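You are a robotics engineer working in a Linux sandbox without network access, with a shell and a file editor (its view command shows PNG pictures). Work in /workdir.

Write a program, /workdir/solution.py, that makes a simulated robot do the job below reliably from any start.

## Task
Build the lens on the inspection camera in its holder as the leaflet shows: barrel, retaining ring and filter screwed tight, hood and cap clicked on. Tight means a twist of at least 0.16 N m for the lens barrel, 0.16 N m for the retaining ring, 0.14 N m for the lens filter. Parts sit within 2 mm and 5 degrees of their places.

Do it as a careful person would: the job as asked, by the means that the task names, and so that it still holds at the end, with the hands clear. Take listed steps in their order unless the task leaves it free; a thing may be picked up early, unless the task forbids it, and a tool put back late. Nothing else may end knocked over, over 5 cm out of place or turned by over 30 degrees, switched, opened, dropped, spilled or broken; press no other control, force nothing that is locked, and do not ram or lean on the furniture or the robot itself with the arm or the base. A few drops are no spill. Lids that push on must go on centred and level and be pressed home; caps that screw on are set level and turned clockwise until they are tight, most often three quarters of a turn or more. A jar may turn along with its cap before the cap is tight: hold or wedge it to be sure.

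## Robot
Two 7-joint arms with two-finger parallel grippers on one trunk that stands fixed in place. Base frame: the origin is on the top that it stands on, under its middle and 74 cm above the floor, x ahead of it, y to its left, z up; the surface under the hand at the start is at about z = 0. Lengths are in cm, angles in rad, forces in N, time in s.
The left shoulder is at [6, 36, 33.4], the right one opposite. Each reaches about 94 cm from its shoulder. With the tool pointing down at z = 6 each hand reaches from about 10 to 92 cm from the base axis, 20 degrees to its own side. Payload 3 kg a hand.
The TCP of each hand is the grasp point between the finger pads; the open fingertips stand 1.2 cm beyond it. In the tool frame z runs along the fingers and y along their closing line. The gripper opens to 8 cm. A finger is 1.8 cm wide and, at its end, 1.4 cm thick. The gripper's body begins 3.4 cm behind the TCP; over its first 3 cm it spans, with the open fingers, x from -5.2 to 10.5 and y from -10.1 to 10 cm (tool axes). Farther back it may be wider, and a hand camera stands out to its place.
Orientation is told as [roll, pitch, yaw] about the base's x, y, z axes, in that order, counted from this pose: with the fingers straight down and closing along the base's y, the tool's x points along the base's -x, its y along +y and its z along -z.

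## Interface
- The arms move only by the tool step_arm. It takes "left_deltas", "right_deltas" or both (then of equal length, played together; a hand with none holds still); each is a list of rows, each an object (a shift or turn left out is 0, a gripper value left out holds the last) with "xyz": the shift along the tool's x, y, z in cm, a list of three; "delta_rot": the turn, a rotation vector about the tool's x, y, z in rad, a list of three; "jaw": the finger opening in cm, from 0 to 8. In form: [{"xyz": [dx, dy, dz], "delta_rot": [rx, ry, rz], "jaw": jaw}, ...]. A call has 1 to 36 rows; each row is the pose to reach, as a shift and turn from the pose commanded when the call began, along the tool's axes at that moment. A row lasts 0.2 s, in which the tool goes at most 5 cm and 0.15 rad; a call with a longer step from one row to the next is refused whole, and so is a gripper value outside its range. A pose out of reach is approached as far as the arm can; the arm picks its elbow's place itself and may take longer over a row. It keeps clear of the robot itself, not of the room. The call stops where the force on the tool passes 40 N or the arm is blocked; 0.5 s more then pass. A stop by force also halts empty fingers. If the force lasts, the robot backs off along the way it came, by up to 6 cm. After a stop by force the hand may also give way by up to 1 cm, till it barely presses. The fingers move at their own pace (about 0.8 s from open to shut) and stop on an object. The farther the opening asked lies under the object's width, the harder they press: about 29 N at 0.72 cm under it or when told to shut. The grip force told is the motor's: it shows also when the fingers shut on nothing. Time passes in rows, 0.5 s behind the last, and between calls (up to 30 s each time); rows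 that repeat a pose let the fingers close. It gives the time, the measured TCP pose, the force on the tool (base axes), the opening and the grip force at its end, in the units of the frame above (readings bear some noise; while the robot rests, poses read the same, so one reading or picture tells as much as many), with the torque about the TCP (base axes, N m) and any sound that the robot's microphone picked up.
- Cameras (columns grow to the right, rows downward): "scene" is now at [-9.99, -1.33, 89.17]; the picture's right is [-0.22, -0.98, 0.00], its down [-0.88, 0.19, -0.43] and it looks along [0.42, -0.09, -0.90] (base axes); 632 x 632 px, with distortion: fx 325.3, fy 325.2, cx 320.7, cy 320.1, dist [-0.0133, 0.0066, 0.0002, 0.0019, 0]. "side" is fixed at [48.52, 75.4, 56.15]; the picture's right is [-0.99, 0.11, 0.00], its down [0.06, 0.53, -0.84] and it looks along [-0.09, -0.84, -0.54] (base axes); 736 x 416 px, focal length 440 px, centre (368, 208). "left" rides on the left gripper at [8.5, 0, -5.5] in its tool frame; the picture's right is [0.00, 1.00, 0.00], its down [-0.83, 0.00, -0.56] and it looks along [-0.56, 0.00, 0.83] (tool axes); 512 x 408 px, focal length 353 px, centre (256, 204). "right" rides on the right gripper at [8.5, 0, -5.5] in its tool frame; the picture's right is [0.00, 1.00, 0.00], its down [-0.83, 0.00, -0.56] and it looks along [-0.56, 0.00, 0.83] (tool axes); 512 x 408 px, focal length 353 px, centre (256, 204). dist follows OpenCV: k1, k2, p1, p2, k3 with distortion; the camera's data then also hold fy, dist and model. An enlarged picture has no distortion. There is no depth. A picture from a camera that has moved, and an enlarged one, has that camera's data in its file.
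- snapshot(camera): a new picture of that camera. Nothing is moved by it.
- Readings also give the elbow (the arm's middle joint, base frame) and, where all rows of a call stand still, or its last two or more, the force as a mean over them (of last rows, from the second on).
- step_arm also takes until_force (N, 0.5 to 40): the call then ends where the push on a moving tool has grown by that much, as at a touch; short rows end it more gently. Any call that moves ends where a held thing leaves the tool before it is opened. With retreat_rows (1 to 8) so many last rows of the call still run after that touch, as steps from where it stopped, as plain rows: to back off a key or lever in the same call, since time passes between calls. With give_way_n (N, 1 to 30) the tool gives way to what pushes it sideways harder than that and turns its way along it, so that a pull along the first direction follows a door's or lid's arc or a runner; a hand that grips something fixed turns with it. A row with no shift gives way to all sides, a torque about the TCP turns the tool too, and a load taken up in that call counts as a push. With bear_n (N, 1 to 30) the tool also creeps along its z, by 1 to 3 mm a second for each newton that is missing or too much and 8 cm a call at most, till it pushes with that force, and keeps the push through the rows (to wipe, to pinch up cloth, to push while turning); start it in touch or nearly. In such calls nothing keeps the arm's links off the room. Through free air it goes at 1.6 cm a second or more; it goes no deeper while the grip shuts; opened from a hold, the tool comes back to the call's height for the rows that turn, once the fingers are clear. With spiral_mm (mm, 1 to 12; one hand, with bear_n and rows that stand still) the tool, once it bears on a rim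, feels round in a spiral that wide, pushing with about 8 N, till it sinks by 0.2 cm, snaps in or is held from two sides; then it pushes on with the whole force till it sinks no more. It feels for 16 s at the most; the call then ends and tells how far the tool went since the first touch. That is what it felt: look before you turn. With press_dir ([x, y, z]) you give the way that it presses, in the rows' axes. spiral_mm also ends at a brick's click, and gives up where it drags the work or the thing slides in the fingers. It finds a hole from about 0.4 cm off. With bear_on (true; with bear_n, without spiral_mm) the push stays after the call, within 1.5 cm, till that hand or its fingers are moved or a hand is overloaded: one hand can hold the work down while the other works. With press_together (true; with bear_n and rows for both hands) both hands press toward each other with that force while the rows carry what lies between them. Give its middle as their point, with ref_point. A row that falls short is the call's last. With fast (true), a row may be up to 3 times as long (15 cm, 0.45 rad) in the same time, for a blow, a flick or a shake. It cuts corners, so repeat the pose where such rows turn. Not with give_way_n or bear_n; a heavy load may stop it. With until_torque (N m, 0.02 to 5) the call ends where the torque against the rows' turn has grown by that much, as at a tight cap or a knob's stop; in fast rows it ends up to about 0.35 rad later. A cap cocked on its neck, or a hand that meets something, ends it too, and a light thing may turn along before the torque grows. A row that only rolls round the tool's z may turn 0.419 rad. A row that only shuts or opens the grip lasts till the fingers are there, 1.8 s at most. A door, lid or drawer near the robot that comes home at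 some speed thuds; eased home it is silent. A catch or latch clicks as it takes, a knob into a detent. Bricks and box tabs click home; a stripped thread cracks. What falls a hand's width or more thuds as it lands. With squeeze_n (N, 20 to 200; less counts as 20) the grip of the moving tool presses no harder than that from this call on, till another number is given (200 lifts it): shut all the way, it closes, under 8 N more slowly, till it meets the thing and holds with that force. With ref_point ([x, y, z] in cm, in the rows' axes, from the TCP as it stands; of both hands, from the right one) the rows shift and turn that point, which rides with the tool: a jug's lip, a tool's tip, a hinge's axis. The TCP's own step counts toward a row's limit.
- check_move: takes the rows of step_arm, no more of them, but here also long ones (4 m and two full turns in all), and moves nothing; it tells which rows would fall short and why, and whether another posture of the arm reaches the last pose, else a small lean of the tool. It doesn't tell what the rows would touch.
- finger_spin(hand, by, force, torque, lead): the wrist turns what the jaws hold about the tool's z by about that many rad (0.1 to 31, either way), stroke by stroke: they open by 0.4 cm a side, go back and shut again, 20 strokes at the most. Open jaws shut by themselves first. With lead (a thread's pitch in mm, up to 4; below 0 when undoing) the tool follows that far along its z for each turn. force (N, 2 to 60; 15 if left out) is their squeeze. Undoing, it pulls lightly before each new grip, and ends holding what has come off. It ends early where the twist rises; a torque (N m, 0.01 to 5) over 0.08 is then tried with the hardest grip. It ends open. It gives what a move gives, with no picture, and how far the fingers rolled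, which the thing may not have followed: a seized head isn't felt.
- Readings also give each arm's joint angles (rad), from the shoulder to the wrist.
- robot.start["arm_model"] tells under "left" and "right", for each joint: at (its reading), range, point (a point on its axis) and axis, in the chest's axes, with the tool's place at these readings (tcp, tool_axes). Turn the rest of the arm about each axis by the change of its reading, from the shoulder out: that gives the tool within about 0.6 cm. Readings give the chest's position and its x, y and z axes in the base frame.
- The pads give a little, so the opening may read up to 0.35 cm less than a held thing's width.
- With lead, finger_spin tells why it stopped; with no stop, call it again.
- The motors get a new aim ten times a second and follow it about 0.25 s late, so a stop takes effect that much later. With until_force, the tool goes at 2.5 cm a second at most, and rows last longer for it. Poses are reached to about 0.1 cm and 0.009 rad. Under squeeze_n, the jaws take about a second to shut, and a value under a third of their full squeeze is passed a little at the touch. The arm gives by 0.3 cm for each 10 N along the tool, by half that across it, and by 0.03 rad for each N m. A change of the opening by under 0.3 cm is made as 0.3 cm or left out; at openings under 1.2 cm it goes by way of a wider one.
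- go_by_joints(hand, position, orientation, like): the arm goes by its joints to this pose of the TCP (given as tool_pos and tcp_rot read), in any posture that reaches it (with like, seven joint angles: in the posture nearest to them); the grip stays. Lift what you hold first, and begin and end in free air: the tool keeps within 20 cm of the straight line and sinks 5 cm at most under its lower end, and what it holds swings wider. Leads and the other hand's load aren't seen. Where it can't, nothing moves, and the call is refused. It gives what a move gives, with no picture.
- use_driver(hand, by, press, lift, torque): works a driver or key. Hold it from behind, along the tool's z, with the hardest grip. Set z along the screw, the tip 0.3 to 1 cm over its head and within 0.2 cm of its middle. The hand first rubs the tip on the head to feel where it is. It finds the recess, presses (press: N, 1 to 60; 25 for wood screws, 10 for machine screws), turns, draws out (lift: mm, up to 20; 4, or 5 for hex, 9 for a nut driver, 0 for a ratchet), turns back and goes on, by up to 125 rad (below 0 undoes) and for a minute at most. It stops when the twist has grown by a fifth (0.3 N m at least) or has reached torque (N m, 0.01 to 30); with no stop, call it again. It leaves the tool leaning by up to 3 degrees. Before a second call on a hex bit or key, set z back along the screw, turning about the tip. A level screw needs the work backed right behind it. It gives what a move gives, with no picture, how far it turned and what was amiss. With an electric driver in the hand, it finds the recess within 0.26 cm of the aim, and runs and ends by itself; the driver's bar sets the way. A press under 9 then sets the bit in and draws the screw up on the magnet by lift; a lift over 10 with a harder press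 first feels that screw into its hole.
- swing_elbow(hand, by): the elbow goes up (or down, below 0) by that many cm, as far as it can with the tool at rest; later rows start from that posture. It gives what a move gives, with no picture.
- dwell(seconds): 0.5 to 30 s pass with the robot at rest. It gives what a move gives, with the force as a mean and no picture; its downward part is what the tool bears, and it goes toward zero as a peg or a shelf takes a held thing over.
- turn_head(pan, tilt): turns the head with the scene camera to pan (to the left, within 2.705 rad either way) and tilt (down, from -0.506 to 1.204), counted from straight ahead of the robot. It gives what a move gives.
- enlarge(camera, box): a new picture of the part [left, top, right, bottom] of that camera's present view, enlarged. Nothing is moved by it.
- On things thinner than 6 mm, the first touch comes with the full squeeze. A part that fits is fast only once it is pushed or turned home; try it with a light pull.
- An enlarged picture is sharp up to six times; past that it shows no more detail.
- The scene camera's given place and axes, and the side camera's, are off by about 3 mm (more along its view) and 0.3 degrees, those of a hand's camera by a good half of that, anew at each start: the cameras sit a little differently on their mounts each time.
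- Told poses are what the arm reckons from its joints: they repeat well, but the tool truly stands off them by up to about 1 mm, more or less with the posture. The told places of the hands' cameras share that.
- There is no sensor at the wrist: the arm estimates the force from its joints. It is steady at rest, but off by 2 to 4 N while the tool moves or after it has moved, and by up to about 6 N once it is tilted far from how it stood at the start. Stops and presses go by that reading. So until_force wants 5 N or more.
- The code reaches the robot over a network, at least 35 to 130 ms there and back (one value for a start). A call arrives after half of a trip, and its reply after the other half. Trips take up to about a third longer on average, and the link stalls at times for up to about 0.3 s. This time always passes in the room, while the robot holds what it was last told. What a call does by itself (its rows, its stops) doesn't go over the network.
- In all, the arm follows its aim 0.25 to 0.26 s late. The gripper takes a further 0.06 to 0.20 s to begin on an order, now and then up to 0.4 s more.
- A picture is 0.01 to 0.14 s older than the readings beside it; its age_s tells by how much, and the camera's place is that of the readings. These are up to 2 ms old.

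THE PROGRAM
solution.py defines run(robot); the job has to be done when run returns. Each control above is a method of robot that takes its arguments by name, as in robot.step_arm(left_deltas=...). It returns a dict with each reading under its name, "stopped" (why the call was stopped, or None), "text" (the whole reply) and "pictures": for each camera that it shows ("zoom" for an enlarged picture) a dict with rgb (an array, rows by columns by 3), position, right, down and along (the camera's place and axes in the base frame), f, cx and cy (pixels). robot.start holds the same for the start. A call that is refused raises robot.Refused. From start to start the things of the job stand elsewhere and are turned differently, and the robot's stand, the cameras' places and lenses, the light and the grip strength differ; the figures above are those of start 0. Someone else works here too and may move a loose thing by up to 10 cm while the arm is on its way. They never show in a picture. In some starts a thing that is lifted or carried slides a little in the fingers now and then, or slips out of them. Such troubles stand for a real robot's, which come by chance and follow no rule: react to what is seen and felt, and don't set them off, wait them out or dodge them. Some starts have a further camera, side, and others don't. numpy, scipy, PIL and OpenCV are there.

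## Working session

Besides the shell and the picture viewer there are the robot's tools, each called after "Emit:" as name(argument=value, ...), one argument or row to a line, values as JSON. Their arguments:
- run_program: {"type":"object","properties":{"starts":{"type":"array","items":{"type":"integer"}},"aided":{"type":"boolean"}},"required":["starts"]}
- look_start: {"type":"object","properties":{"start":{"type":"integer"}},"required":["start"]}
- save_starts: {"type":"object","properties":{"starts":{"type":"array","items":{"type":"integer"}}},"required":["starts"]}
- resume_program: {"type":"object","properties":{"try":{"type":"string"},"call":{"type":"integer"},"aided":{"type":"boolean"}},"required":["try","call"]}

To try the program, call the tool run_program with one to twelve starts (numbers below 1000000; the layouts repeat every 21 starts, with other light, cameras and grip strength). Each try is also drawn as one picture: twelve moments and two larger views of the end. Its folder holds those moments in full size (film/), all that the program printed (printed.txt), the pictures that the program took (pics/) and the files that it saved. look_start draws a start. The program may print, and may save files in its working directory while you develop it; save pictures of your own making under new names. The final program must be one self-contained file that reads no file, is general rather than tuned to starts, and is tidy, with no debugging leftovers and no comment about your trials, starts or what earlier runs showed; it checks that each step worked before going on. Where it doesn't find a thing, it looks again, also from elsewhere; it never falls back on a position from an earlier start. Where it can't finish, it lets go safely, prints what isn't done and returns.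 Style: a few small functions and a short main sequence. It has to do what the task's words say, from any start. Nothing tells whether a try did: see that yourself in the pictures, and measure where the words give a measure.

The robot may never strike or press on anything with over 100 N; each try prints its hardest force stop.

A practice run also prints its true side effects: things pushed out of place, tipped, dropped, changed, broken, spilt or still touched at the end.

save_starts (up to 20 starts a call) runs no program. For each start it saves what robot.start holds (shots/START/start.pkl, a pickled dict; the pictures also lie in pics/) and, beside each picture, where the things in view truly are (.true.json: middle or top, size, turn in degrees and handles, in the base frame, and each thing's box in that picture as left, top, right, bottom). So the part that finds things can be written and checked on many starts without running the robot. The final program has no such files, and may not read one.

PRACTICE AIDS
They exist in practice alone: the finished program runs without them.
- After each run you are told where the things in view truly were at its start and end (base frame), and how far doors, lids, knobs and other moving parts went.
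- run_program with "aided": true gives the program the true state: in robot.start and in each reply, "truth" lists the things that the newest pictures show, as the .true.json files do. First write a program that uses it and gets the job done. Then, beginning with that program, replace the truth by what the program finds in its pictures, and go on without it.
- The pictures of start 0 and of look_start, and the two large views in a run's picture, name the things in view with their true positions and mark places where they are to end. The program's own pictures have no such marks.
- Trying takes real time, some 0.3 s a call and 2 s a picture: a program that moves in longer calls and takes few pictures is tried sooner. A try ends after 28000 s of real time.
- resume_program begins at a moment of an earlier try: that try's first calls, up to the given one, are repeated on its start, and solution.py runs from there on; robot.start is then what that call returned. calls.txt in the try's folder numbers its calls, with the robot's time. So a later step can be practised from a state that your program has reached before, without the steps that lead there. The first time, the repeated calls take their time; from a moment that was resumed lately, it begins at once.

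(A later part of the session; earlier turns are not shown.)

```bash
cd /workdir && cat src/g_job.py; cat dev/devhead.py dev/r1.py
```

```text
# ---------------------------------------------------------------- the job

VIEWPOINTS = ((27, 11, 0, 0), (29, 11, 0, 20), (29, 11, 0, 42), (29, 34, 0, 42), (29, 34, 0, 20), (27, 34, 0, 0),
              (33, 24, 80, 0))              # of each hand's camera: x, y to its own side, yaw, tilt
OUTSKIRTS = ((40, 46, 45, 10), (22, 50, 90, 0), (24, 54, 0, 55), (24, 17, 0, 55))       # for what has rolled away
MOUNT_VIEWS = ((0, 0, 10), (0, 5, 3.5), (0, 0, 3), (80, 0, 3), (-80, 0, 3), (-170, 0, 3))   # twist, aside, above
PROUD = {"set": 0.0, "screw": 0.3, "click": 0.15}   # how far over its seat a part rests till it is fastened
TIGHT, TIGHT_ENOUGH = 0.3, 0.21             # N m
PITCH = 0.75                                # mm
TRIES = 8


def camera_fit(views, top):
    """The camera's error and the mount's top that best explain where each picture shows that top."""
    def misses(v):
        result = [v[:3] / 0.2, v[3:6] / 0.004]
        for picture, seen in views:
            local, corrected = (seen - picture.position) @ picture.axes, picture.corrected(v[:6])
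            miss = ([*v[6:], top[2]] - corrected.position) @ corrected.axes - local
            result.append(miss @ axes_about(unit(local)) / [0.015, 0.015, 0.1])
        return np.concatenate(result)
    fit = least_squares(misses, np.r_[np.zeros(6), top[:2]], loss="soft_l1", x_scale="jac")
    log("camera", fit.x[:3], fit.x[3:6] * 1000, fit.x[6:], (fit.fun[6:].reshape(-1, 3) * [0.15, 0.15, 1]).ravel())  #dev
    return fit.x[:6], np.r_[fit.x[6:], top[2]]


def ended_tight(stopped):
    """Whether a spin's reason for stopping tells of enough twist."""
    twist = re.search(r"([\d.]+) N m", stopped or "")
    return float(twist[1]) >= TIGHT_ENOUGH if twist else "torque asked" in (stopped or "")


class Job:
    def __init__(self, robot):
        readings = dict(robot.start)
        self.arms = [Arm(robot, name, readings) for name in ("left", "right")]
        self.bench = Bench()
        self.planner = Planner(self.bench, self.arms)
        self.active = self.arms[0]          # only one arm works at a time; the other waits aside
        self.searches = 0                   # how many have left a part unfound

    # -- getting about

    def travel(self, arm, goal, then=()):
        """Goes there if there is a clear way, and on from there; returns whether it did."""
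        if goal is not arm.home:
            self.park(self.arms[arm is self.arms[0]])
            self.active = arm
        jaw = 2 * arm.load.radius if arm.load else 8
        postures = self.planner.hand_room(arm.load, [goal], jaw)[0] > 0 and self.planner.postures(arm, [goal, *then])
        if postures and not any("no clear posture" in arm.objections([pose]) for pose in (goal, *then)):
            for height, posture in itertools.product((5, 1), postures):
                way = self.planner.route(arm, posture, jaw, height)
                if way and arm.swing(way, goal) and not (then and "short" in arm.objections(then)):
                    return True
        return False

    def park(self, *arms):
        for arm in arms or self.by_turns():
            if np.linalg.norm(arm.aim[0] - arm.home[0]) > 1 and not self.travel(arm, arm.home):
                raise Trouble(f"the {arm.name} arm has no way out")

    def by_turns(self):
        return sorted(self.arms, key=lambda arm: arm is not self.active)

    def reach_lens(self, arm, aside, high, low):
        """Goes beside the lens, in a posture from which the TCP can go down its axis between these heights."""
        for twist in np.roll([0, -30, 30, -60, 60, -90, 90], -self.planner.whim):
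            R = arm.facing(arm.mount, deg(twist))
            R = arm.righted(R) if arm.load else R
            over, home = ((np.r_[arm.mount[:2], z], R) for z in (high, low))
            if self.travel(arm, (over[0] - aside * R[:, 0], R), [over, home]):
                return
        raise Trouble("the lens is out of reach")

    # -- finding things

    def tour(self):
        """Yields the hand cameras' pictures from all over the bench, from elsewhere after a search in vain."""
        shift = np.sin(self.searches * np.array([2.4, 1.3, 4.0])) * [3, 5, 2]
        for arm in self.by_turns():
            for x, y, yaw, tilt in VIEWPOINTS + OUTSKIRTS * any(part.astray for part in self.bench.loose()):
                R = tool_axes(arm.side * deg(yaw), deg(tilt))
                if self.travel(arm, (shift + [x, arm.side * y, 38] - R @ CAMERA_PLACE, R)):
                    arm.open()
                    yield arm, arm.picture()
                else: log("no way to viewpoint", arm.name, x, y, yaw, tilt)  #dev

    def locate(self):
        """Finds the loose parts by an enlarged look at every spot; at first the mount too, and later also what has tumbled."""
        bench, looked = self.bench, []
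        first = bench.mount.foot is None
        sightings = [(part, replace(part), 0.25) for part in bench.loose() if part.foot is not None]    # for want of a better
        for part in bench.loose():
            part.astray |= part.foot is None and not first
        for arm, picture in self.tour():
            for spot in find_spots(picture):
                known = any(score > 0.5 and body(seen).distance(spot) < 0.5 for _, seen, score in sightings)
                if not known and bench.in_sight(spot, picture.position) and sum(apart(spot, s) < 2.5 for s in looked) < 2:
                    looked.append(spot)
                    zoom = arm.picture(spot, 7.5)
                    for part in bench.loose() + [bench.mount] * first:
                        sightings += [(part, *guess) for guess in bench.guesses(part, spot, zoom, 4)]
        if first:
            mounts = [(score, seen) for part, seen, score in sightings if part is bench.mount and score > 0.1]
            if not mounts:
                self.searches += 1
                raise Trouble("the camera is not to be seen")
            bench.mount = replace(max(mounts, key=lambda found: found[0])[1], patch=None)
        bench.assign(sightings)
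        self.searches += any(part.foot is None for part in bench.loose())
        log("located", len(looked), [p.name for p in bench.loose() if p.foot is None], [(p.name, p.middle, p.axis, round(max(s for q, _, s in sightings if q is p), 2)) for p in bench.loose() if p.astray and p.foot is not None])  #dev

    def calibrate(self, arm):
        """Finds how the hand's camera truly sits, from views of the mount from all round."""
        mount, views = self.bench.mount, []
        arm.camera_error = np.zeros(6)
        for twist, aside, above in MOUNT_VIEWS:
            R = arm.facing(mount.top, deg(twist))
            if self.travel(arm, (mount.top + above * UP - aside * R[:, 0], R)):
                picture = arm.picture(mount.middle, 4)
                seen, fit = recognise([mount], picture, grid(span(1, 0.1), span(1, 0.1), [0]), rise=0.2, lean=0)
                note(picture, seen, "mount", fit)  #dev
                if fit > 0.15:
                    views.append((picture, seen.top))
        if len(views) < 3:
            raise Trouble("the camera's mount is not to be seen")
        arm.camera_error, arm.mount = camera_fit(views, mount.top)
        mount.foot = arm.mount - mount.height * UP

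    def survey(self):
        self.park()
        self.bench.learn([picture for _, picture in self.tour()])
        self.bench.mount = replace(MOUNT)
        self.locate()
        for arm in self.by_turns():
            self.calibrate(arm)

    # -- handling a part

    def inspect(self, arm, part, pose):
        """Measures a loose part from close by; returns the pose of the grasp moved along with it."""
        picture = arm.picture(part.middle, max(part.radius, part.height / 2) + 2)
        lying = abs(part.axis[2]) < 0.7
        guesses = [part.turned(turn(yaw * UP) @ part.axis) for yaw in span(0.15 * lying, 0.05)]
        seen, fit = recognise(guesses, picture, grid(span(1, 0.1), span(1, 0.1), [0]), part, lean=0.01 + 0.02 * lying)
        if not self.bench.is_propped(part):
            seen = self.bench.at_rest(seen)
        if part.astray:
            seen, fit = best_of((seen, fit * 0.8 ** self.bench.is_propped(part)), *self.bench.guesses(part, part.middle, picture, 1.5))
            seen = right_way_round(seen, picture)
        fit = max(fit, refine(seen, picture, rise=0.3)[1] * colour_match(seen, picture))    # its distance may be a little off
        note(picture, seen, "inspect", fit, seen.foot - part.foot, seen.axis)  #dev
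        swung, alike = turn(np.cross(part.axis, seen.axis) * UP), part.axis @ seen.axis > math.cos(deg(15))
        pose = seen.middle + swung @ (pose[0] - part.middle), swung @ pose[1]
        if fit < 0.28:
            self.bench.lose(part)
            raise Trouble(f"the {part.name} is not where it was")
        part.move_to(seen)
        if not alike:
            raise Trouble(f"the {part.name} lies otherwise than it seemed")
        return pose

    def take(self, part):
        """Lifts the part; returns the arm and how awkward its grasp is."""
        for arm, pose, jaw, awkward in self.planner.picks(part, self.arms, self.active)[:150]:
            if self.travel(arm, withdrawn(pose), [raised(pose, 3), pose]):
                break
        else:
            if self.planner.whim % 3 == 2:
                self.bench.lose(part)
                self.searches += 1
            raise Trouble(f"the {part.name} is out of reach")
        log("take", part.name, arm.name, "twist", arm.twist(*pose), "z", pose[1][:, 2], "jaw", jaw, "awkward", awkward, pose[0])  #dev
        arm.open()
        pose = self.inspect(arm, part, pose)
        above = part.middle[2] + part.depth + 2.8 - pose[0][2]
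        arm.go([raised(pose, above)], jaw=jaw)
        pose = self.inspect(arm, part, pose)
        arm.follow([raised(pose, above), pose], step=0.6, until_force=10)
        log("  down", arm.pose()[0] - pose[0])  #dev
        seen = replace(part)
        part.move_to(None)
        if np.linalg.norm(arm.pose()[0] - pose[0]) > 0.45:
            raise Trouble(f"something bars the way to the {part.name}")
        arm.grasp(seen)
        arm.rise(2.5)
        return arm, awkward

    def examine(self, arm):
        """Measures how the load sits in the fingers, in which it may have slid."""
        if not arm.holds():
            raise Trouble(f"the {arm.load.name} has slipped out")
        part, (p, R) = arm.carried(), arm.pose()
        picture = arm.picture(part.middle, max(part.radius, part.height / 2) + 1.7)
        seen, fit = recognise([part], picture, grid(span(0.3, 0.1), span(0.1, 0.1), [0]) @ R.T, part, lean=0.03)
        guesses = [part.swung(R[:, 1] * lean, p) for lean in span(0.5, 0.1)]
        free = recognise(guesses, picture, grid(span(1.2, 0.1), [0], span(1.2, 0.1)) @ R.T, **LOOSELY)
        slid, better = best_of(polish(*free, picture), polish(seen, fit, picture))
        note(picture, seen, "held", fit, R.T @ (seen.foot - part.foot), np.degrees(R.T @ (seen.axis - part.axis)), "| free", better, R.T @ (slid.foot - part.foot), np.degrees(R.T @ (slid.axis - part.axis)), "gap", arm.read("finger_gap"))  #dev
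        seen = slid if better > 1.25 * fit else seen
        if not part.tall and seen.axis @ part.axis > math.cos(deg(3.5)):    # a picture does not tell so slight a lean
            seen, _ = refine(seen.turned(part.axis), picture, lean=0)
        if max(fit, better) > 0.2:
            arm.hold(seen)

    def put_down(self, arm):
        """Sets the load down at a free place."""
        part = self.bench.named(arm.load.name)
        self.examine(arm)
        for rest, pose in itertools.islice(self.planner.rests(arm), 20):
            if self.travel(arm, raised(pose, 2), [pose, withdrawn(pose)]):
                break
        else:                                               # with no way from here, it goes straight down
            rest = self.bench.at_rest(arm.carried())
            pose = arm.bringing(rest.foot, arm.aim[1])
            if self.planner.hand_room(arm.load, [raised(pose, by) for by in (0.5, 2, 4)], part.jaw).min() < -0.1:
                raise Trouble(f"there is no room to set the {part.name} down")
        axis = pose[1] @ arm.load.axis
        self.examine(arm)
        pose, fall = setting(arm, self.bench.floor(rest.middle), arm.righted(pose[1], axis))
        log("put down", arm.twist(*pose), pose[1][:, 2], pose[0], "axis", axis, "fall", fall)  #dev
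        arm.go([raised(pose, 1)], step=0.5, until_force=12)
        arm.follow([raised(pose, -0.15 * (fall == 0))], step=0.15, until_force=6)
        log("  set", arm.pose()[0] - pose[0])  #dev
        if arm.pose()[0][2] > pose[0][2] + 0.7:
            raise Trouble(f"something is in the way of the {part.name}")
        part.move_to(rest)
        arm.release(part.jaw)
        arm.go([withdrawn(arm.aim)], step=1.5)

    def fetch(self, part):
        """Takes the part standing and from above, setting it down on the way if that needs a new grasp."""
        for _ in range(4):
            arm, awkward = self.take(part)
            if not awkward:
                return arm
            self.put_down(arm)
        raise Trouble(f"the {part.name} cannot be taken from above")

    def make_room(self, part):
        """Moves what the lens would bar once it is taller, and what bars the way to this part."""
        others = [other for other in self.bench.loose() if other is not part and other.foot is not None]
        for other in others:
            if self.bench.near_lens(other, 16) and self.planner.will_be_barred(other):
                self.put_down(self.take(other)[0])
        for other in sorted(others, key=lambda other: apart(other.middle, part.middle)):
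            if apart(other.middle, part.middle) < 10 and not self.planner.within_reach(part) and self.planner.within_reach(other):
                self.put_down(self.take(other)[0])

    # -- building

    def in_place(self, arm, part, proud=0.0):
        """The part as it would sit on the lens."""
        among = [other for other in self.bench.built if other is not part]
        return replace(part, foot=np.r_[arm.mount[:2], part.seat + proud], axis=UP, patch=None, among=among)

    def find_entry(self, arm):
        """The middle of the lens's front."""
        front = self.bench.front()
        expected = self.in_place(arm, front)
        picture = arm.picture(expected.top, front.radius + 1)
        seen, fit = recognise([expected], picture, grid(span(0.5, 0.05), span(0.5, 0.05), [0]), expected, rise=0, lean=0.004)
        note(picture, seen, "top", fit, seen.top - expected.top)  #dev
        if fit < 0.15:
            if self.planner.whim and front.joint == "set" and front is not self.bench.mount:
                self.bench.built.pop().move_to(None)        # not seen again: it may have been knocked off
            raise Trouble(f"the {front.name} is not to be seen on the lens")
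        return np.r_[(seen.top + np.clip(expected.top - seen.top, -0.03, 0.03))[:2], self.bench.lens_height()]

    def insert(self, arm, part):
        """Lowers the load onto the lens till it sits or the palm is down, and lets go of it."""
        below = arm.load.foot[2]
        self.reach_lens(arm, 5, self.bench.lens_height() + 1.5 + below, part.seat + below)
        self.examine(arm)
        if arm.load.foot[2] - TIP > part.shoulder - 0.2:
            raise Trouble(f"the {part.name} has slid in the fingers")
        entry = self.find_entry(arm)
        start = arm.bringing(entry + 0.25 * UP, arm.righted(arm.aim[1]))
        arm.go([raised(start, 1.2), start], step=1, until_force=12)
        arm.home_in(start)
        arm.snapped = False
        lowest = max(part.seat - 0.2, entry[2] + 0.4 - PALM - arm.load.foot[2])
        deep_enough = max(lowest, part.seat) + 0.65 * min(entry[2] - part.seat, 0.9)
        for force in (7, 9, 11):
            arm.follow([raised(arm.aim, lowest - arm.carried().foot[2])], step=0.15, until_force=force)
            log("  lowered", arm.carried().foot - [*entry[:2], part.seat], arm.read("ft_force"), "gap", arm.read("finger_gap"))  #dev
            if arm.carried().foot[2] < deep_enough or not arm.holds(fully=True):
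                part.move_to(part.at(np.r_[entry[:2], part.seat]))
                return arm.release(part.jaw)
        raise Trouble(f"the {part.name} does not go in")

    def surround(self, arm, part):
        """Sets the open fingers upright round the part on the lens, as far down as the palm allows."""
        z = max(part.seat + PROUD[part.joint] / 2 + part.grip + TIP, self.bench.lens_height() + 0.4 - PALM)
        if apart(arm.aim[0], part.foot) > 1.5:
            self.reach_lens(arm, 0, max(self.bench.lens_height(), part.top[2]) + 4, z)
        arm.go([(np.r_[part.foot[:2], z], tool_axes(yaw_of(arm.aim[1])))], step=1, jaw=part.jaw, until_force=12)

    def look_at_seat(self, arm, part):
        """The part as it is seen on the lens, or None, and whether that is in its place."""
        needed = 0.52 if part.ends_alike and self.planner.whim < 2 else 0.28    # the bare barrel looks a little like a ring
        expected, best = self.in_place(arm, part, PROUD[part.joint]), (None, needed)
        for rise in (0, 2, 3):
            if rise:
                arm.rise(rise, jaw=8)
            picture = arm.picture(expected.middle, max(part.radius, part.height / 2) + 1.5)
            shifts = grid(span(0.3, 0.1), span(0.3, 0.1), np.arange(0, 1.5, 0.1))
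            seen, fit = recognise([expected], picture, shifts, expected, rise=0.1, lean=0.04)
            note(picture, seen, "seat", fit, seen.foot - expected.foot, np.degrees(seen.axis[:2]))  #dev
            off = seen.middle - expected.middle
            if fit > needed and off[2] < 0.25 and np.linalg.norm(off) < 0.55 and seen.axis[2] > math.cos(deg(6)):
                return seen, True
            best = best_of(best, (seen, fit))
        return best[0], False

    def screw(self, arm, part):
        """Turns the part clockwise till it is tight; undoes it again if it jams early or never bites."""
        rolled = 0
        for torque in (TIGHT, TIGHT, TIGHT, TIGHT_ENOUGH, TIGHT_ENOUGH):
            self.surround(arm, part)
            reply = arm.spin(by=13, torque=torque, lead=PITCH)
            rolled += reply["fingers rolled"]
            if ended_tight(reply["stopped"]):
                if rolled > 9:
                    return True
                break
        arm.spin(by=-31, lead=-PITCH)
        return False

    def click(self, arm, part):
        """Presses the part with the fingertips on its rim till it snaps."""
        for force, swing in ((28, 0), (36, 1), (36, -2)):
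            arm.go([(part.top + (TIP + 0.7) * UP, arm.aim[1])], step=1)
            arm.go([(arm.aim[0], turn(swing * UP) @ arm.aim[1])], jaw=part.width - 1.5)
            arm.grip(part.width - 1.5)
            arm.follow([raised(arm.aim, -2.2)], step=0.08, until_force=force)
            log("  press", arm.pose()[0] - part.top - TIP * UP, arm.read("ft_force"), arm.snapped)  #dev
            arm.follow([(part.top + (TIP + 0.7) * UP, arm.aim[1])], step=0.5)
            if arm.snapped:
                return True
        return False

    def build_next(self):
        """Builds the next part in. One that is nowhere on the bench may have dropped onto the lens."""
        part = self.bench.loose()[0]
        if part.foot is None:
            self.locate()
        if part.foot is None:
            part.move_to(self.in_place(self.active, part))
        if not self.bench.near_lens(part, 1):
            self.make_room(part)
            self.insert(self.fetch(part), part)
        arm = self.active
        self.surround(arm, part)
        seen, sits = self.look_at_seat(arm, part)
        if sits and (part.joint == "set" or (self.screw if part.joint == "screw" else self.click)(arm, part)):
            self.bench.built.append(part)
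            return
        if seen:
            arm.grip(part.jaw)
            self.surround(arm, part)
        part.move_to(None)
        if seen:
            arm.grasp(seen)
        raise Trouble(f"the {part.name} did not go home")

    # -- after each step

    def clear_off(self):
        """Lifts the working hand clear of the lens or the bench, and empties it."""
        arm, bench = self.active, self.bench
        at_lens = bench.mount.foot is not None and apart(arm.aim[0], bench.mount.foot) < 4
        if arm.load and not arm.holds(fully=at_lens):       # there the fingers may have shut on the barrel
            part = bench.named(arm.load.name)
            part.move_to(self.in_place(arm, part) if bench.near_lens(arm.carried(), 0.5) else None)
            arm.load = None
        if not arm.load and arm.read("grasp_force") > 5:
            arm.grip(min(arm.read("finger_gap") + 1.2, 8))
        lowest = min(arm.aim[0][2] - TIP, arm.carried().lowest if arm.load else math.inf)
        free = max(part.top[2] for part in (bench.mount, *bench.parts) if bench.near_lens(part, 1)) + 2.3 if at_lens else 4.5
        if lowest < free - 0.3:
            arm.follow([raised(arm.aim, free - lowest)], step=1.5)
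        if arm.load:
            self.put_down(arm)

    def persist(self, step):
        """Tries a step till it works."""
        for self.planner.whim in range(TRIES):
            try:
                self.clear_off()
                return step()
            except (Trouble, ValueError) as trouble:        # a fit to a useless picture ends in the latter
                reason = str(trouble)
                log("TROUBLE", self.active.robot.n, repr(trouble), *([] if isinstance(trouble, Trouble) else [__import__('traceback').format_exc()]))  #dev
        raise Trouble(reason)


def run(robot):
    job = Job(robot)
    try:
        job.persist(job.survey)
        while job.bench.loose():
            job.persist(job.build_next)
    except Trouble as trouble:
        print(f"Not built in, as {trouble}: {', '.join(part.name for part in job.bench.loose())}.")
    try:
        job.persist(job.park)
    except Trouble as trouble:
        print(f"The hands are not back at rest, as {trouble}.")


import pickle, time, os
np.set_printoptions(precision=2, suppress=True, linewidth=200)
LOG = open('log.txt', 'w')
def log(*a):
    a = [round(float(v), 2) if isinstance(v, (float, np.floating)) else v for v in a]
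    print(*a, file=LOG, flush=True)
    if a[0] in ('TROUBLE', 'located', 'put down', 'FAULT'): print(*a, flush=True)
def plain(p): return {k: getattr(p, k) for k in ('position', 'axes', 'f', 'centre', 'rgb')}
NOTES = []; TRUTH = [{}]
def note(picture, seen, what, *a):
    log(f"  [{len(NOTES)}]", what, seen.name, *a, *(["| true", t['centre'][:2], t['foot_top_z'], t['tilt'], "seen", seen.middle[:2], seen.foot[2]] if (t := TRUTH[0].get(seen.name)) else []))
    d = plain(picture); d['rgb'] = cv2.imencode('.png', d['rgb'])[1]
    NOTES.append((what, seen.name, seen.foot, seen.axis, [(p.name, p.foot) for p in seen.among], d, a[0]))
class Counted:
    def __init__(s, robot): s.r = robot; s.start = robot.start; s.n = 0; s.last = {}; s.clock = 0
    def __getattr__(s, k):
        f = getattr(s.r, k)
        if not callable(f) or k == 'Refused': return f
        def g(**a):
            r = f(**a); s.n += 1
            for line_ in r['text'].split('\n'):
                if any(w in line_.lower() for w in ('sound', 'heard', 'click', 'thud', 'crack')): log('   ~', s.n, line_[:200])
            if r.get('stopped'): log('   !', s.n, k, r["stopped"].replace("; the commanded pose now lies on the row's line, as far along as the tool got", "").replace("the force on the tool changed by as much as was asked", "touch")[:200])
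            if k == 'enlarge' and 'truth' in r: s.truth = {t['name']: t for t in r['truth']}; TRUTH[0] = s.truth
            s.last = r; s.clock = r.get('clock', s.clock); return r
        return g
def save_state(job, robot, tag):
    b = job.bench
    st = dict(n=robot.n, model=robot.start['arm_model'], chest=robot.start['chest position'], parts=[(p.foot, p.axis) for p in b.parts], mount=b.mount.foot, built=len(b.built),
              trays=[(t.middle, t.axes, t.half, t.rounding) for t in b.trays], leaflet=[(t.middle, t.axes, t.half, t.rounding) for t in b.leaflet], limits=b.limits,
              arms=[(a.camera_error, a.mount, a.offsets, a.aim, a.load and (a.load.name, a.load.foot, a.load.axis)) for a in job.arms], readings={k: v for k, v in job.arms[0].readings.items() if k.startswith(('left_', 'right_'))},
              active=job.active and job.active.name)
    pickle.dump(st, open(f'state_{tag}.pkl', 'wb')); log('STATE', tag, 'call', robot.n, 'clock', robot.clock)
def load_state(robot, f):
    st = pickle.load(open(f, 'rb')); robot.n = st['n']
    robot.start = {'arm_model': st['model'], 'chest position': st['chest'], **st['readings'], **{k: v for k, v in robot.start.items() if k.startswith(('left_', 'right_'))}}
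    job = Job(robot); b = job.bench
    for p, (f_, a) in zip(b.parts, st['parts']): p.foot, p.axis = f_, a
    b.mount.foot, b.mount.axis, b.mount.patch = st['mount'], UP, None; b.built = b.parts[:st['built']]; b.trays = [Block(*t) for t in st['trays']]; b.leaflet = [Block(*t) for t in st['leaflet']]; b.limits = st['limits']
    for a, (e, m, o, aim, load) in zip(job.arms, st['arms']):
        a.camera_error, a.mount, a.offsets, a.aim = e, m, o, aim
        if load: a.load = [p for p in b.parts if p.name == load[0]][0].at(*load[1:])
        if a.name == st['active']: job.active = a
    return job


def run(robot):
    robot = Counted(robot); t0 = time.time()
    job = load_state(robot, '/workdir/dev/state.pkl') if robot.start['clock'] > 1 else Job(robot)
    try:
        if job.bench.mount.foot is None:
            job.persist(job.survey); save_state(job, robot, 0)
        while job.bench.loose():
            job.persist(job.build_next); save_state(job, robot, len(job.bench.built))
    except Trouble as trouble:
        print("GAVE UP", trouble)
    finally:
        save_state(job, robot, 'end')
        pickle.dump(NOTES, open('notes.pkl', 'wb'))
    try: job.persist(job.park)
    except Trouble as trouble: print("NO PARK", trouble)
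    print("END calls", robot.n, "real", round(time.time() - t0), "cpu", round(time.process_time()))
```

Emit:
run_program(
  starts=[35,37,38,39,40,41],
  aided=true,
)

```text
start 35: the program ran to its end; ended at 1944 s after 1123 calls; force stops 0; side effects: none; picture: runs/046_start35/film.png
truly, at the start (base frame, cm): rear lens cell middle [39.2, 26.1, 1.5], turned -145.0 degrees; short spacer middle [5.6, 18.1, 0.6], turned -50.0 degrees; second lens cell middle [25.2, 13.9, 1.6], turned 102.0 degrees; aperture stop middle [17.9, -6.4, 0.7], turned -13.0 degrees; third lens cell middle [26.3, 45.3, 0.7], turned -62.0 degrees; long spacer middle [47.2, 28.1, 0.9], turned 50.0 degrees; front lens cell middle [34.3, 16.7, 1.6], turned -155.0 degrees; iris ring middle [18.8, -44.1, 0.7], turned -176.0 degrees; scale ring middle [49.3, -37.6, 0.6], turned 32.0 degrees; focus ring middle [40.5, -0.9, 1.8], turned -100.0 degrees; lens barrel middle [15.5, -19.6, 2.1], turned -169.0 degrees; retaining ring middle [10.3, -16.7, 1.0], turned -101.0 degrees; lens filter middle [26.7, -36.5, 1.5], turned 71.0 degrees; lens hood middle [38.9, -18.8, 2.1], turned 66.0 degrees; dust cap middle [36.5, 32.8, 1.5], turned -178.0 degrees; leaflet middle [60.2, -1.7, 13.3], turned -92.0 degrees
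truly, at the end (base frame, cm): rear lens cell middle [30.8, -2.8, 5.5], turned 159.0 degrees; short spacer middle [30.7, -2.8, 6.4], turned -25.0 degrees; second lens cell middle [30.8, -2.9, 7.4], turned 156.0 degrees; aperture stop middle [30.8, -2.8, 8.4], turned -29.0 degrees; third lens cell middle [30.8, -2.8, 9.4], turned -140.0 degrees; long spacer middle [30.8, -2.8, 10.6], turned 4.0 degrees; front lens cell middle [30.8, -2.8, 11.9], turned 180.0 degrees; iris ring middle [30.8, -2.8, 6.0], turned 16.0 degrees; scale ring middle [30.8, -2.8, 7.3], turned 85.0 degrees; focus ring middle [30.8, -2.8, 9.7], turned -95.0 degrees; lens barrel middle [30.8, -2.8, 8.5], turned -61.0 degrees; retaining ring middle [30.8, -2.8, 12.7], turned 126.0 degrees; lens filter middle [30.8, -2.8, 13.8], turned 155.0 degrees; lens hood middle [30.8, -2.8, 15.4], turned 119.0 degrees; dust cap middle [30.8, -2.8, 16.9], turned 175.0 degrees; kit tray middle [32.0, -27.2, 0.9], turned -90.0 degrees
located 42 [] []
TROUBLE 239 Trouble('the short spacer is not where it was')
located 47 [] [('short spacer', array([10.36, 13.28,  0.6 ]), array([0., 0., 1.]), np.float64(0.67))]
put down -1.12 [-0.07 -0.26 -0.96] [ 33.47 -30.14   3.06] axis [-0.25 -0.97 -0.04] fall 0
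put down 1.05 [ 0.01 -0.72 -0.69] [ 34.02 -51.74   6.23] axis [ 0. -0.  1.] fall 0
TROUBLE 633 Trouble('something bars the way to the iris ring')
located 38 [] [('iris ring', array([ 18.87, -44.15,   0.7 ]), array([0., 0., 1.]), np.float64(0.65))]
TROUBLE 749 Trouble('something bars the way to the iris ring')
located 41 [] [('iris ring', array([ 18.89, -44.16,   0.7 ]), array([0., 0., 1.]), np.float64(0.66))]
put down -0.53 [ 0.11  0.13 -0.98] [ 33.95 -26.07   2.73] axis [-0. -0.  1.] fall 0
END calls 1117 real 3394 cpu 796

start 37: the program ran to its end; ended at 1208 s after 752 calls; force stops 0; side effects: none; picture: runs/046_start37/film.png
truly, at the start (base frame, cm): rear lens cell middle [43.6, 1.1, 0.7], turned -100.0 degrees; short spacer middle [34.5, 30.3, 1.4], turned -127.0 degrees; second lens cell middle [26.7, 40.3, 1.6], turned 10.0 degrees; aperture stop middle [41.7, 8.4, 0.7], turned -125.0 degrees; third lens cell middle [22.0, 31.1, 1.5], turned -145.0 degrees; long spacer middle [53.7, 26.5, 0.9], turned -15.0 degrees; front lens cell middle [13.9, 5.0, 0.8], turned -25.0 degrees; iris ring middle [23.2, -17.2, 1.5], turned -147.0 degrees; scale ring middle [12.6, -11.6, 0.6], turned 174.0 degrees; focus ring middle [33.3, -28.3, 2.6], turned 5.0 degrees; lens barrel middle [55.2, -29.8, 2.2], turned 52.0 degrees; retaining ring middle [20.9, 5.6, 1.0], turned 16.0 degrees; lens filter middle [31.3, -5.7, 1.5], turned 26.0 degrees; lens hood middle [30.2, -13.2, 2.1], turned -81.0 degrees; dust cap middle [33.7, 46.8, 1.5], turned 50.0 degrees; leaflet middle [58.5, -1.2, 13.3], turned -91.0 degrees
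truly, at the end (base frame, cm): rear lens cell middle [30.8, 7.2, 5.5], turned -59.0 degrees; short spacer middle [30.8, 7.2, 6.4], turned -100.0 degrees; second lens cell middle [30.8, 7.2, 7.4], turned -35.0 degrees; aperture stop middle [30.8, 7.2, 8.4], turned -136.0 degrees; third lens cell middle [30.8, 7.2, 9.4], turned -124.0 degrees; long spacer middle [30.8, 7.2, 10.6], turned -9.0 degrees; front lens cell middle [30.8, 7.1, 11.9], turned 53.0 degrees; iris ring middle [30.8, 7.2, 6.0], turned -106.0 degrees; scale ring middle [30.8, 7.2, 7.3], turned -133.0 degrees; focus ring middle [30.8, 7.2, 9.7], turned 43.0 degrees; lens barrel middle [30.8, 7.2, 8.5], turned -147.0 degrees; retaining ring middle [30.8, 7.2, 12.7], turned -3.0 degrees; lens filter middle [30.8, 7.2, 13.8], turned 53.0 degrees; lens hood middle [30.8, 7.2, 15.4], turned -61.0 degrees; dust cap middle [30.8, 7.2, 16.9], turned -90.0 degrees; kit tray middle [29.3, 34.9, 0.9], turned -90.0 degrees
located 41 [] []
put down 1.04 [-0.39 -0.54 -0.75] [46.32 32.43  1.91] axis [-0.  0.  1.] fall 0
put down 2.64 [ 0.  0. -1.] [ 53.44 -33.12   2.44] axis [-0.85 -0.53 -0.04] fall 0
put down 0.52 [ 0.61 -0.39 -0.69] [ 50.11 -38.     6.18] axis [-0. -0.  1.] fall 0
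END calls 749 real 2256 cpu 189

start 38: the program ran to its end; ended at 1462 s after 889 calls; force stops 0; side effects: none; picture: runs/046_start38/film.png
truly, at the start (base frame, cm): rear lens cell middle [35.6, 36.8, 0.7], turned 101.0 degrees; short spacer middle [19.4, -11.8, 0.6], turned -113.0 degrees; second lens cell middle [27.1, 29.8, 1.6], turned 97.0 degrees; aperture stop middle [48.9, 24.3, 0.7], turned 35.0 degrees; third lens cell middle [24.1, -5.9, 0.7], turned -178.0 degrees; long spacer middle [25.6, 20.9, 1.7], turned 135.0 degrees; front lens cell middle [14.0, 14.9, 0.8], turned 35.0 degrees; iris ring middle [27.3, -53.1, 0.7], turned -111.0 degrees; scale ring middle [10.0, -20.8, 0.6], turned -165.0 degrees; focus ring middle [44.1, -8.8, 1.8], turned 168.0 degrees; lens barrel middle [41.7, -41.6, 3.0], turned 80.0 degrees; retaining ring middle [30.6, -30.1, 1.8], turned 42.0 degrees; lens filter middle [28.3, -39.5, 1.5], turned -55.0 degrees; lens hood middle [39.5, -23.3, 2.1], turned -68.0 degrees; dust cap middle [32.5, 4.1, 1.5], turned -161.0 degrees; leaflet middle [60.5, -7.2, 13.3], turned -88.0 degrees
truly, at the end (base frame, cm): rear lens cell middle [30.8, -7.8, 5.5], turned -6.0 degrees; short spacer middle [30.8, -7.9, 6.4], turned -61.0 degrees; second lens cell middle [30.8, -7.8, 7.4], turned 130.0 degrees; aperture stop middle [30.8, -7.8, 8.4], turned -4.0 degrees; third lens cell middle [30.8, -7.8, 9.4], turned 118.0 degrees; long spacer middle [30.8, -7.8, 10.6], turned 87.0 degrees; front lens cell middle [30.7, -7.8, 11.9], turned 47.0 degrees; iris ring middle [30.8, -7.8, 6.0], turned 27.0 degrees; scale ring middle [30.8, -7.8, 7.3], turned -96.0 degrees; focus ring middle [30.8,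 -7.8, 9.7], turned 178.0 degrees; lens barrel middle [30.8, -7.8, 8.5], turned -58.0 degrees; retaining ring middle [30.8, -7.8, 12.7], turned 81.0 degrees; lens filter middle [30.8, -7.8, 13.8], turned -8.0 degrees; lens hood middle [30.8, -7.8, 15.4], turned -49.0 degrees; dust cap middle [30.8, -7.8, 16.9], turned -141.0 degrees; kit tray middle [35.6, -33.6, 0.9], turned -93.0 degrees
located 45 [] []
TROUBLE 327 Trouble('the third lens cell is not where it was')
located 40 [] [('third lens cell', array([ 20.71, -12.49,   0.7 ]), array([0., 0., 1.]), np.float64(0.73))]
put down 0.0 [ 0.01 -0.   -1.  ] [ 37.98 -38.01   3.54] axis [ 1.   -0.06 -0.04] fall 0
put down -1.05 [ 0.41  0.49 -0.77] [ 37.85 -42.15   7.01] axis [-0.  0.  1.] fall 0
put down -0.0 [ 0.23 -0.21 -0.95] [30.03 13.98  2.44] axis [-0.  0.  1.] fall 0
END calls 885 real 2721 cpu 357

start 39: the program ran to its end; ended at 1375 s after 1007 calls; force stops 0; side effects: none; picture: runs/046_start39/film.png
truly, at the start (base frame, cm): rear lens cell middle [24.3, 25.7, 1.5], turned 144.0 degrees; short spacer middle [32.7, 26.0, 1.4], turned -142.0 degrees; second lens cell middle [31.4, 49.4, 0.8], turned 95.0 degrees; aperture stop middle [33.8, 31.9, 1.5], turned 25.0 degrees; third lens cell middle [13.6, 20.8, 0.7], turned -47.0 degrees; long spacer middle [48.3, 29.2, 0.9], turned -139.0 degrees; front lens cell middle [17.2, 8.4, 0.8], turned -149.0 degrees; iris ring middle [38.4, -45.9, 0.7], turned 177.0 degrees; scale ring middle [39.1, -9.9, 1.4], turned -102.0 degrees; focus ring middle [36.8, -30.6, 2.6], turned 52.0 degrees; lens barrel middle [14.5, -5.4, 2.2], turned -88.0 degrees; retaining ring middle [40.4, -1.8, 1.0], turned -142.0 degrees; lens filter middle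 [25.5, -33.7, 1.5], turned 142.0 degrees; lens hood middle [45.6, -38.0, 1.3], turned -77.0 degrees; dust cap middle [36.2, 15.4, 1.5], turned -90.0 degrees; leaflet middle [56.2, -7.2, 13.3], turned -88.0 degrees
truly, at the end (base frame, cm): rear lens cell middle [30.8, 2.2, 5.5], turned -148.0 degrees; short spacer middle [30.8, 2.2, 6.4], turned -148.0 degrees; second lens cell middle [30.8, 2.2, 7.4], turned 10.0 degrees; aperture stop middle [30.7, 2.2, 8.4], turned -20.0 degrees; third lens cell middle [30.8, 2.1, 9.4], turned -102.0 degrees; long spacer middle [30.8, 2.1, 10.6], turned 176.0 degrees; front lens cell middle [30.8, 2.1, 11.9], turned -172.0 degrees; iris ring middle [30.8, 2.1, 6.0], turned -109.0 degrees; scale ring middle [30.8, 2.2, 7.3], turned -89.0 degrees; focus ring middle [30.8, 2.2, 9.7], turned 96.0 degrees; lens barrel middle [30.8, 2.2, 8.5], turned -115.0 degrees; retaining ring middle [30.8, 2.2, 12.7], turned -112.0 degrees; lens filter middle [30.8, 2.2, 13.8], turned -145.0 degrees; lens hood middle [30.8, 2.2, 15.4], turned -20.0 degrees; dust cap middle [30.8, 2.2, 16.9], turned -94.0 degrees; leaflet middle [56.3, -7.2, 13.3], turned -88.0 degrees
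located 36 [] []
put down 1.57 [-0.16 -0.52 -0.84] [52.1  21.97  1.93] axis [-0.  0.  1.] fall 0
put down 0.0 [ 0.07  0.16 -0.98] [29.99 19.97  2.6 ] axis [-0. -0.  1.] fall 0
put down 1.54 [-0.68  0.73  0.09] [ 30.41 -14.51   8.03] axis [-0.  0.  1.] fall 0
TROUBLE 540 Trouble('something is in the way of the lens barrel')
put down -1.26 [ 0.14 -0.54 -0.83] [ 30.58 -20.67   4.46] axis [ 0.17 -0.98 -0.04] fall 0
TROUBLE 553 Trouble("the right hand did not arrive: stopped in row 5 (right hand): the force on the tool changed by as much as was asked; the commanded pose now lies on the row's line, as far along as the tool got")
put down 0.95 [ 0.04 -0.02 -1.  ] [ 32.18 -21.08   2.99] axis [-0.89  0.45 -0.04] fall 0
put down -1.57 [-0.27  0.58 -0.77] [ 36.04 -22.1    6.92] axis [ 0. -0.  1.] fall 0
put down 0.0 [-0. -0. -1.] [ 33.95 -13.99   2.95] axis [-0.  0.  1.] fall 0
put down -0.0 [-0. -0. -1.] [ 33.96 -14.04   3.83] axis [0. 0. 1.] fall 0
put down -0.0 [-0.52 -0.15 -0.84] [ 34.07 -27.99   2.56] axis [0. 0. 1.] fall 0
END calls 936 real 2546 cpu 255

start 40: the program ran to its end; ended at 1099 s after 723 calls; force stops 0; side effects: none; picture: runs/046_start40/film.png
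truly, at the start (base frame, cm): rear lens cell middle [37.3, 2.2, 0.7], turned 57.0 degrees; short spacer middle [36.3, 17.8, 1.4], turned -18.0 degrees; second lens cell middle [44.9, 47.8, 0.8], turned 46.0 degrees; aperture stop middle [18.5, 28.3, 0.7], turned -3.0 degrees; third lens cell middle [44.3, 29.5, 0.7], turned 0.0 degrees; long spacer middle [44.4, 20.2, 0.9], turned 5.0 degrees; front lens cell middle [54.9, 35.3, 0.8], turned 99.0 degrees; iris ring middle [45.6, 0.4, 0.7], turned 15.0 degrees; scale ring middle [25.6, -19.7, 1.4], turned 148.0 degrees; focus ring middle [51.0, -19.2, 1.8], turned -160.0 degrees; lens barrel middle [37.8, -46.2, 2.2], turned 140.0 degrees; retaining ring middle [14.5, -0.1, 1.0], turned -161.0 degrees; lens filter middle [15.5, -17.2, 0.7], turned 175.0 degrees; lens hood middle [28.9, -32.4, 2.1], turned -119.0 degrees; dust cap middle [26.7, 29.3, 1.5], turned 23.0 degrees; leaflet middle [60.5, 7.4, 13.3], turned -90.0 degrees
truly, at the end (base frame, cm): rear lens cell middle [30.8, 2.1, 5.5], turned 102.0 degrees; short spacer middle [30.9, 2.1, 6.4], turned -43.0 degrees; second lens cell middle [30.8, 2.1, 7.4], turned -28.0 degrees; aperture stop middle [30.8, 2.1, 8.4], turned 69.0 degrees; third lens cell middle [30.8, 2.1, 9.4], turned -55.0 degrees; long spacer middle [30.8, 2.2, 10.6], turned -51.0 degrees; front lens cell middle [30.8, 2.2, 11.9], turned 92.0 degrees; iris ring middle [30.8, 2.2, 6.0], turned 51.0 degrees; scale ring middle [30.8, 2.2, 7.3], turned -165.0 degrees; focus ring middle [30.8, 2.2, 9.7], turned -125.0 degrees; lens barrel middle [30.8, 2.2, 8.5], turned 147.0 degrees; retaining ring middle [30.8, 2.2, 12.7], turned -144.0 degrees; lens filter middle [30.8, 2.2, 13.8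], turned -157.0 degrees; lens hood middle [30.8, 2.2, 15.4], turned -105.0 degrees; dust cap middle [30.8, 2.2, 16.9], turned -11.0 degrees; kit tray middle [32.0, -22.3, 0.9], turned -90.0 degrees
located 39 [] []
put down -0.0 [-0.43 -0.34 -0.84] [ 34.04 -14.     2.79] axis [0. 0. 1.] fall 0
put down -3.14 [-0.21 -0.49 -0.85] [29.97 19.98  2.71] axis [0. 0. 1.] fall 0
put down -1.05 [-0.76 -0.59 -0.26] [ 36.03 -47.94   6.19] axis [-0. -0.  1.] fall 0
END calls 723 real 2191 cpu 168

start 41: the program ran to its end; ended at 1854 s after 1054 calls; force stops 1, the hardest at 40 N; side effects: none; picture: runs/046_start41/film.png
truly, at the start (base frame, cm): rear lens cell middle [43.6, 15.5, 0.7], turned 80.0 degrees; short spacer middle [14.6, 26.0, 0.6], turned 35.0 degrees; second lens cell middle [23.0, 36.4, 0.8], turned -112.0 degrees; aperture stop middle [25.8, 16.1, 1.5], turned 67.0 degrees; third lens cell middle [41.8, 34.9, 0.7], turned 69.0 degrees; long spacer middle [24.8, 23.7, 1.7], turned -115.0 degrees; front lens cell middle [19.6, 12.7, 1.6], turned -14.0 degrees; iris ring middle [23.4, -35.2, 1.5], turned 113.0 degrees; scale ring middle [29.4, -58.6, 0.6], turned 21.0 degrees; focus ring middle [23.4, -22.3, 2.6], turned 2.0 degrees; lens barrel middle [47.2, -42.2, 2.2], turned -97.0 degrees; retaining ring middle [14.3, -9.0, 1.0], turned 179.0 degrees; lens filter middle [35.5, -7.0, 0.7], turned -68.0 degrees; lens hood middle [29.0, -43.9, 2.1], turned -109.0 degrees; dust cap middle [31.2, 5.4, 1.5], turned -90.0 degrees; leaflet middle [52.0, -14.5, 13.3], turned -87.0 degrees
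truly, at the end (base frame, cm): rear lens cell middle [25.8, -7.8, 5.5], turned 39.0 degrees; short spacer middle [25.8, -7.8, 6.4], turned -111.0 degrees; second lens cell middle [25.8, -7.8, 7.4], turned 26.0 degrees; aperture stop middle [25.8, -7.8, 8.4], turned 49.0 degrees; third lens cell middle [25.8, -7.8, 9.4], turned 3.0 degrees; long spacer middle [25.8, -7.8, 10.6], turned -150.0 degrees; front lens cell middle [25.8, -7.8, 11.9], turned 36.0 degrees; iris ring middle [25.8, -7.9, 6.0], turned 7.0 degrees; scale ring middle [25.8, -7.8, 7.3], turned 135.0 degrees; focus ring middle [25.8, -7.8, 9.7], turned 14.0 degrees; lens barrel middle [25.8, -7.8, 8.5], turned -144.0 degrees; retaining ring middle [25.8, -7.8, 12.7], turned -157.0 degrees; lens filter middle [25.8, -7.8, 13.8], turned -48.0 degrees; lens hood middle [25.8, -7.8, 15.4], turned 6.0 degrees; dust cap middle [25.8, -7.8, 16.9], turned -96.0 degrees; leaflet middle [52.0, -14.5, 13.3], turned -87.0 degrees
located 46 [] []
TROUBLE 236 Trouble('something bars the way to the short spacer')
located 43 [] [('short spacer', array([14.8, 26.4,  0.6]), array([0., 0., 1.]), np.float64(0.56))]
TROUBLE 362 Trouble('the short spacer is not where it was')
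located 43 [] [('short spacer', array([10.75, 19.37,  0.6 ]), array([0., 0., 1.]), np.float64(0.58))]
put down 0.53 [ 0.36  0.23 -0.91] [31.77 13.77  2.78] axis [0. 0. 1.] fall 0
put down -1.03 [-0.63  0.58 -0.51] [34.55 43.52  2.31] axis [-0. -0.  1.] fall 0.49
put down 2.62 [ 0.83  0.3  -0.46] [ 49.98 -43.99   6.2 ] axis [-0. -0.  1.] fall 0
put down -0.52 [ 0.17  0.06 -0.98] [ 45.95 -44.02   1.94] axis [-0. -0.  1.] fall 0
END calls 1049 real 3287 cpu 667
```

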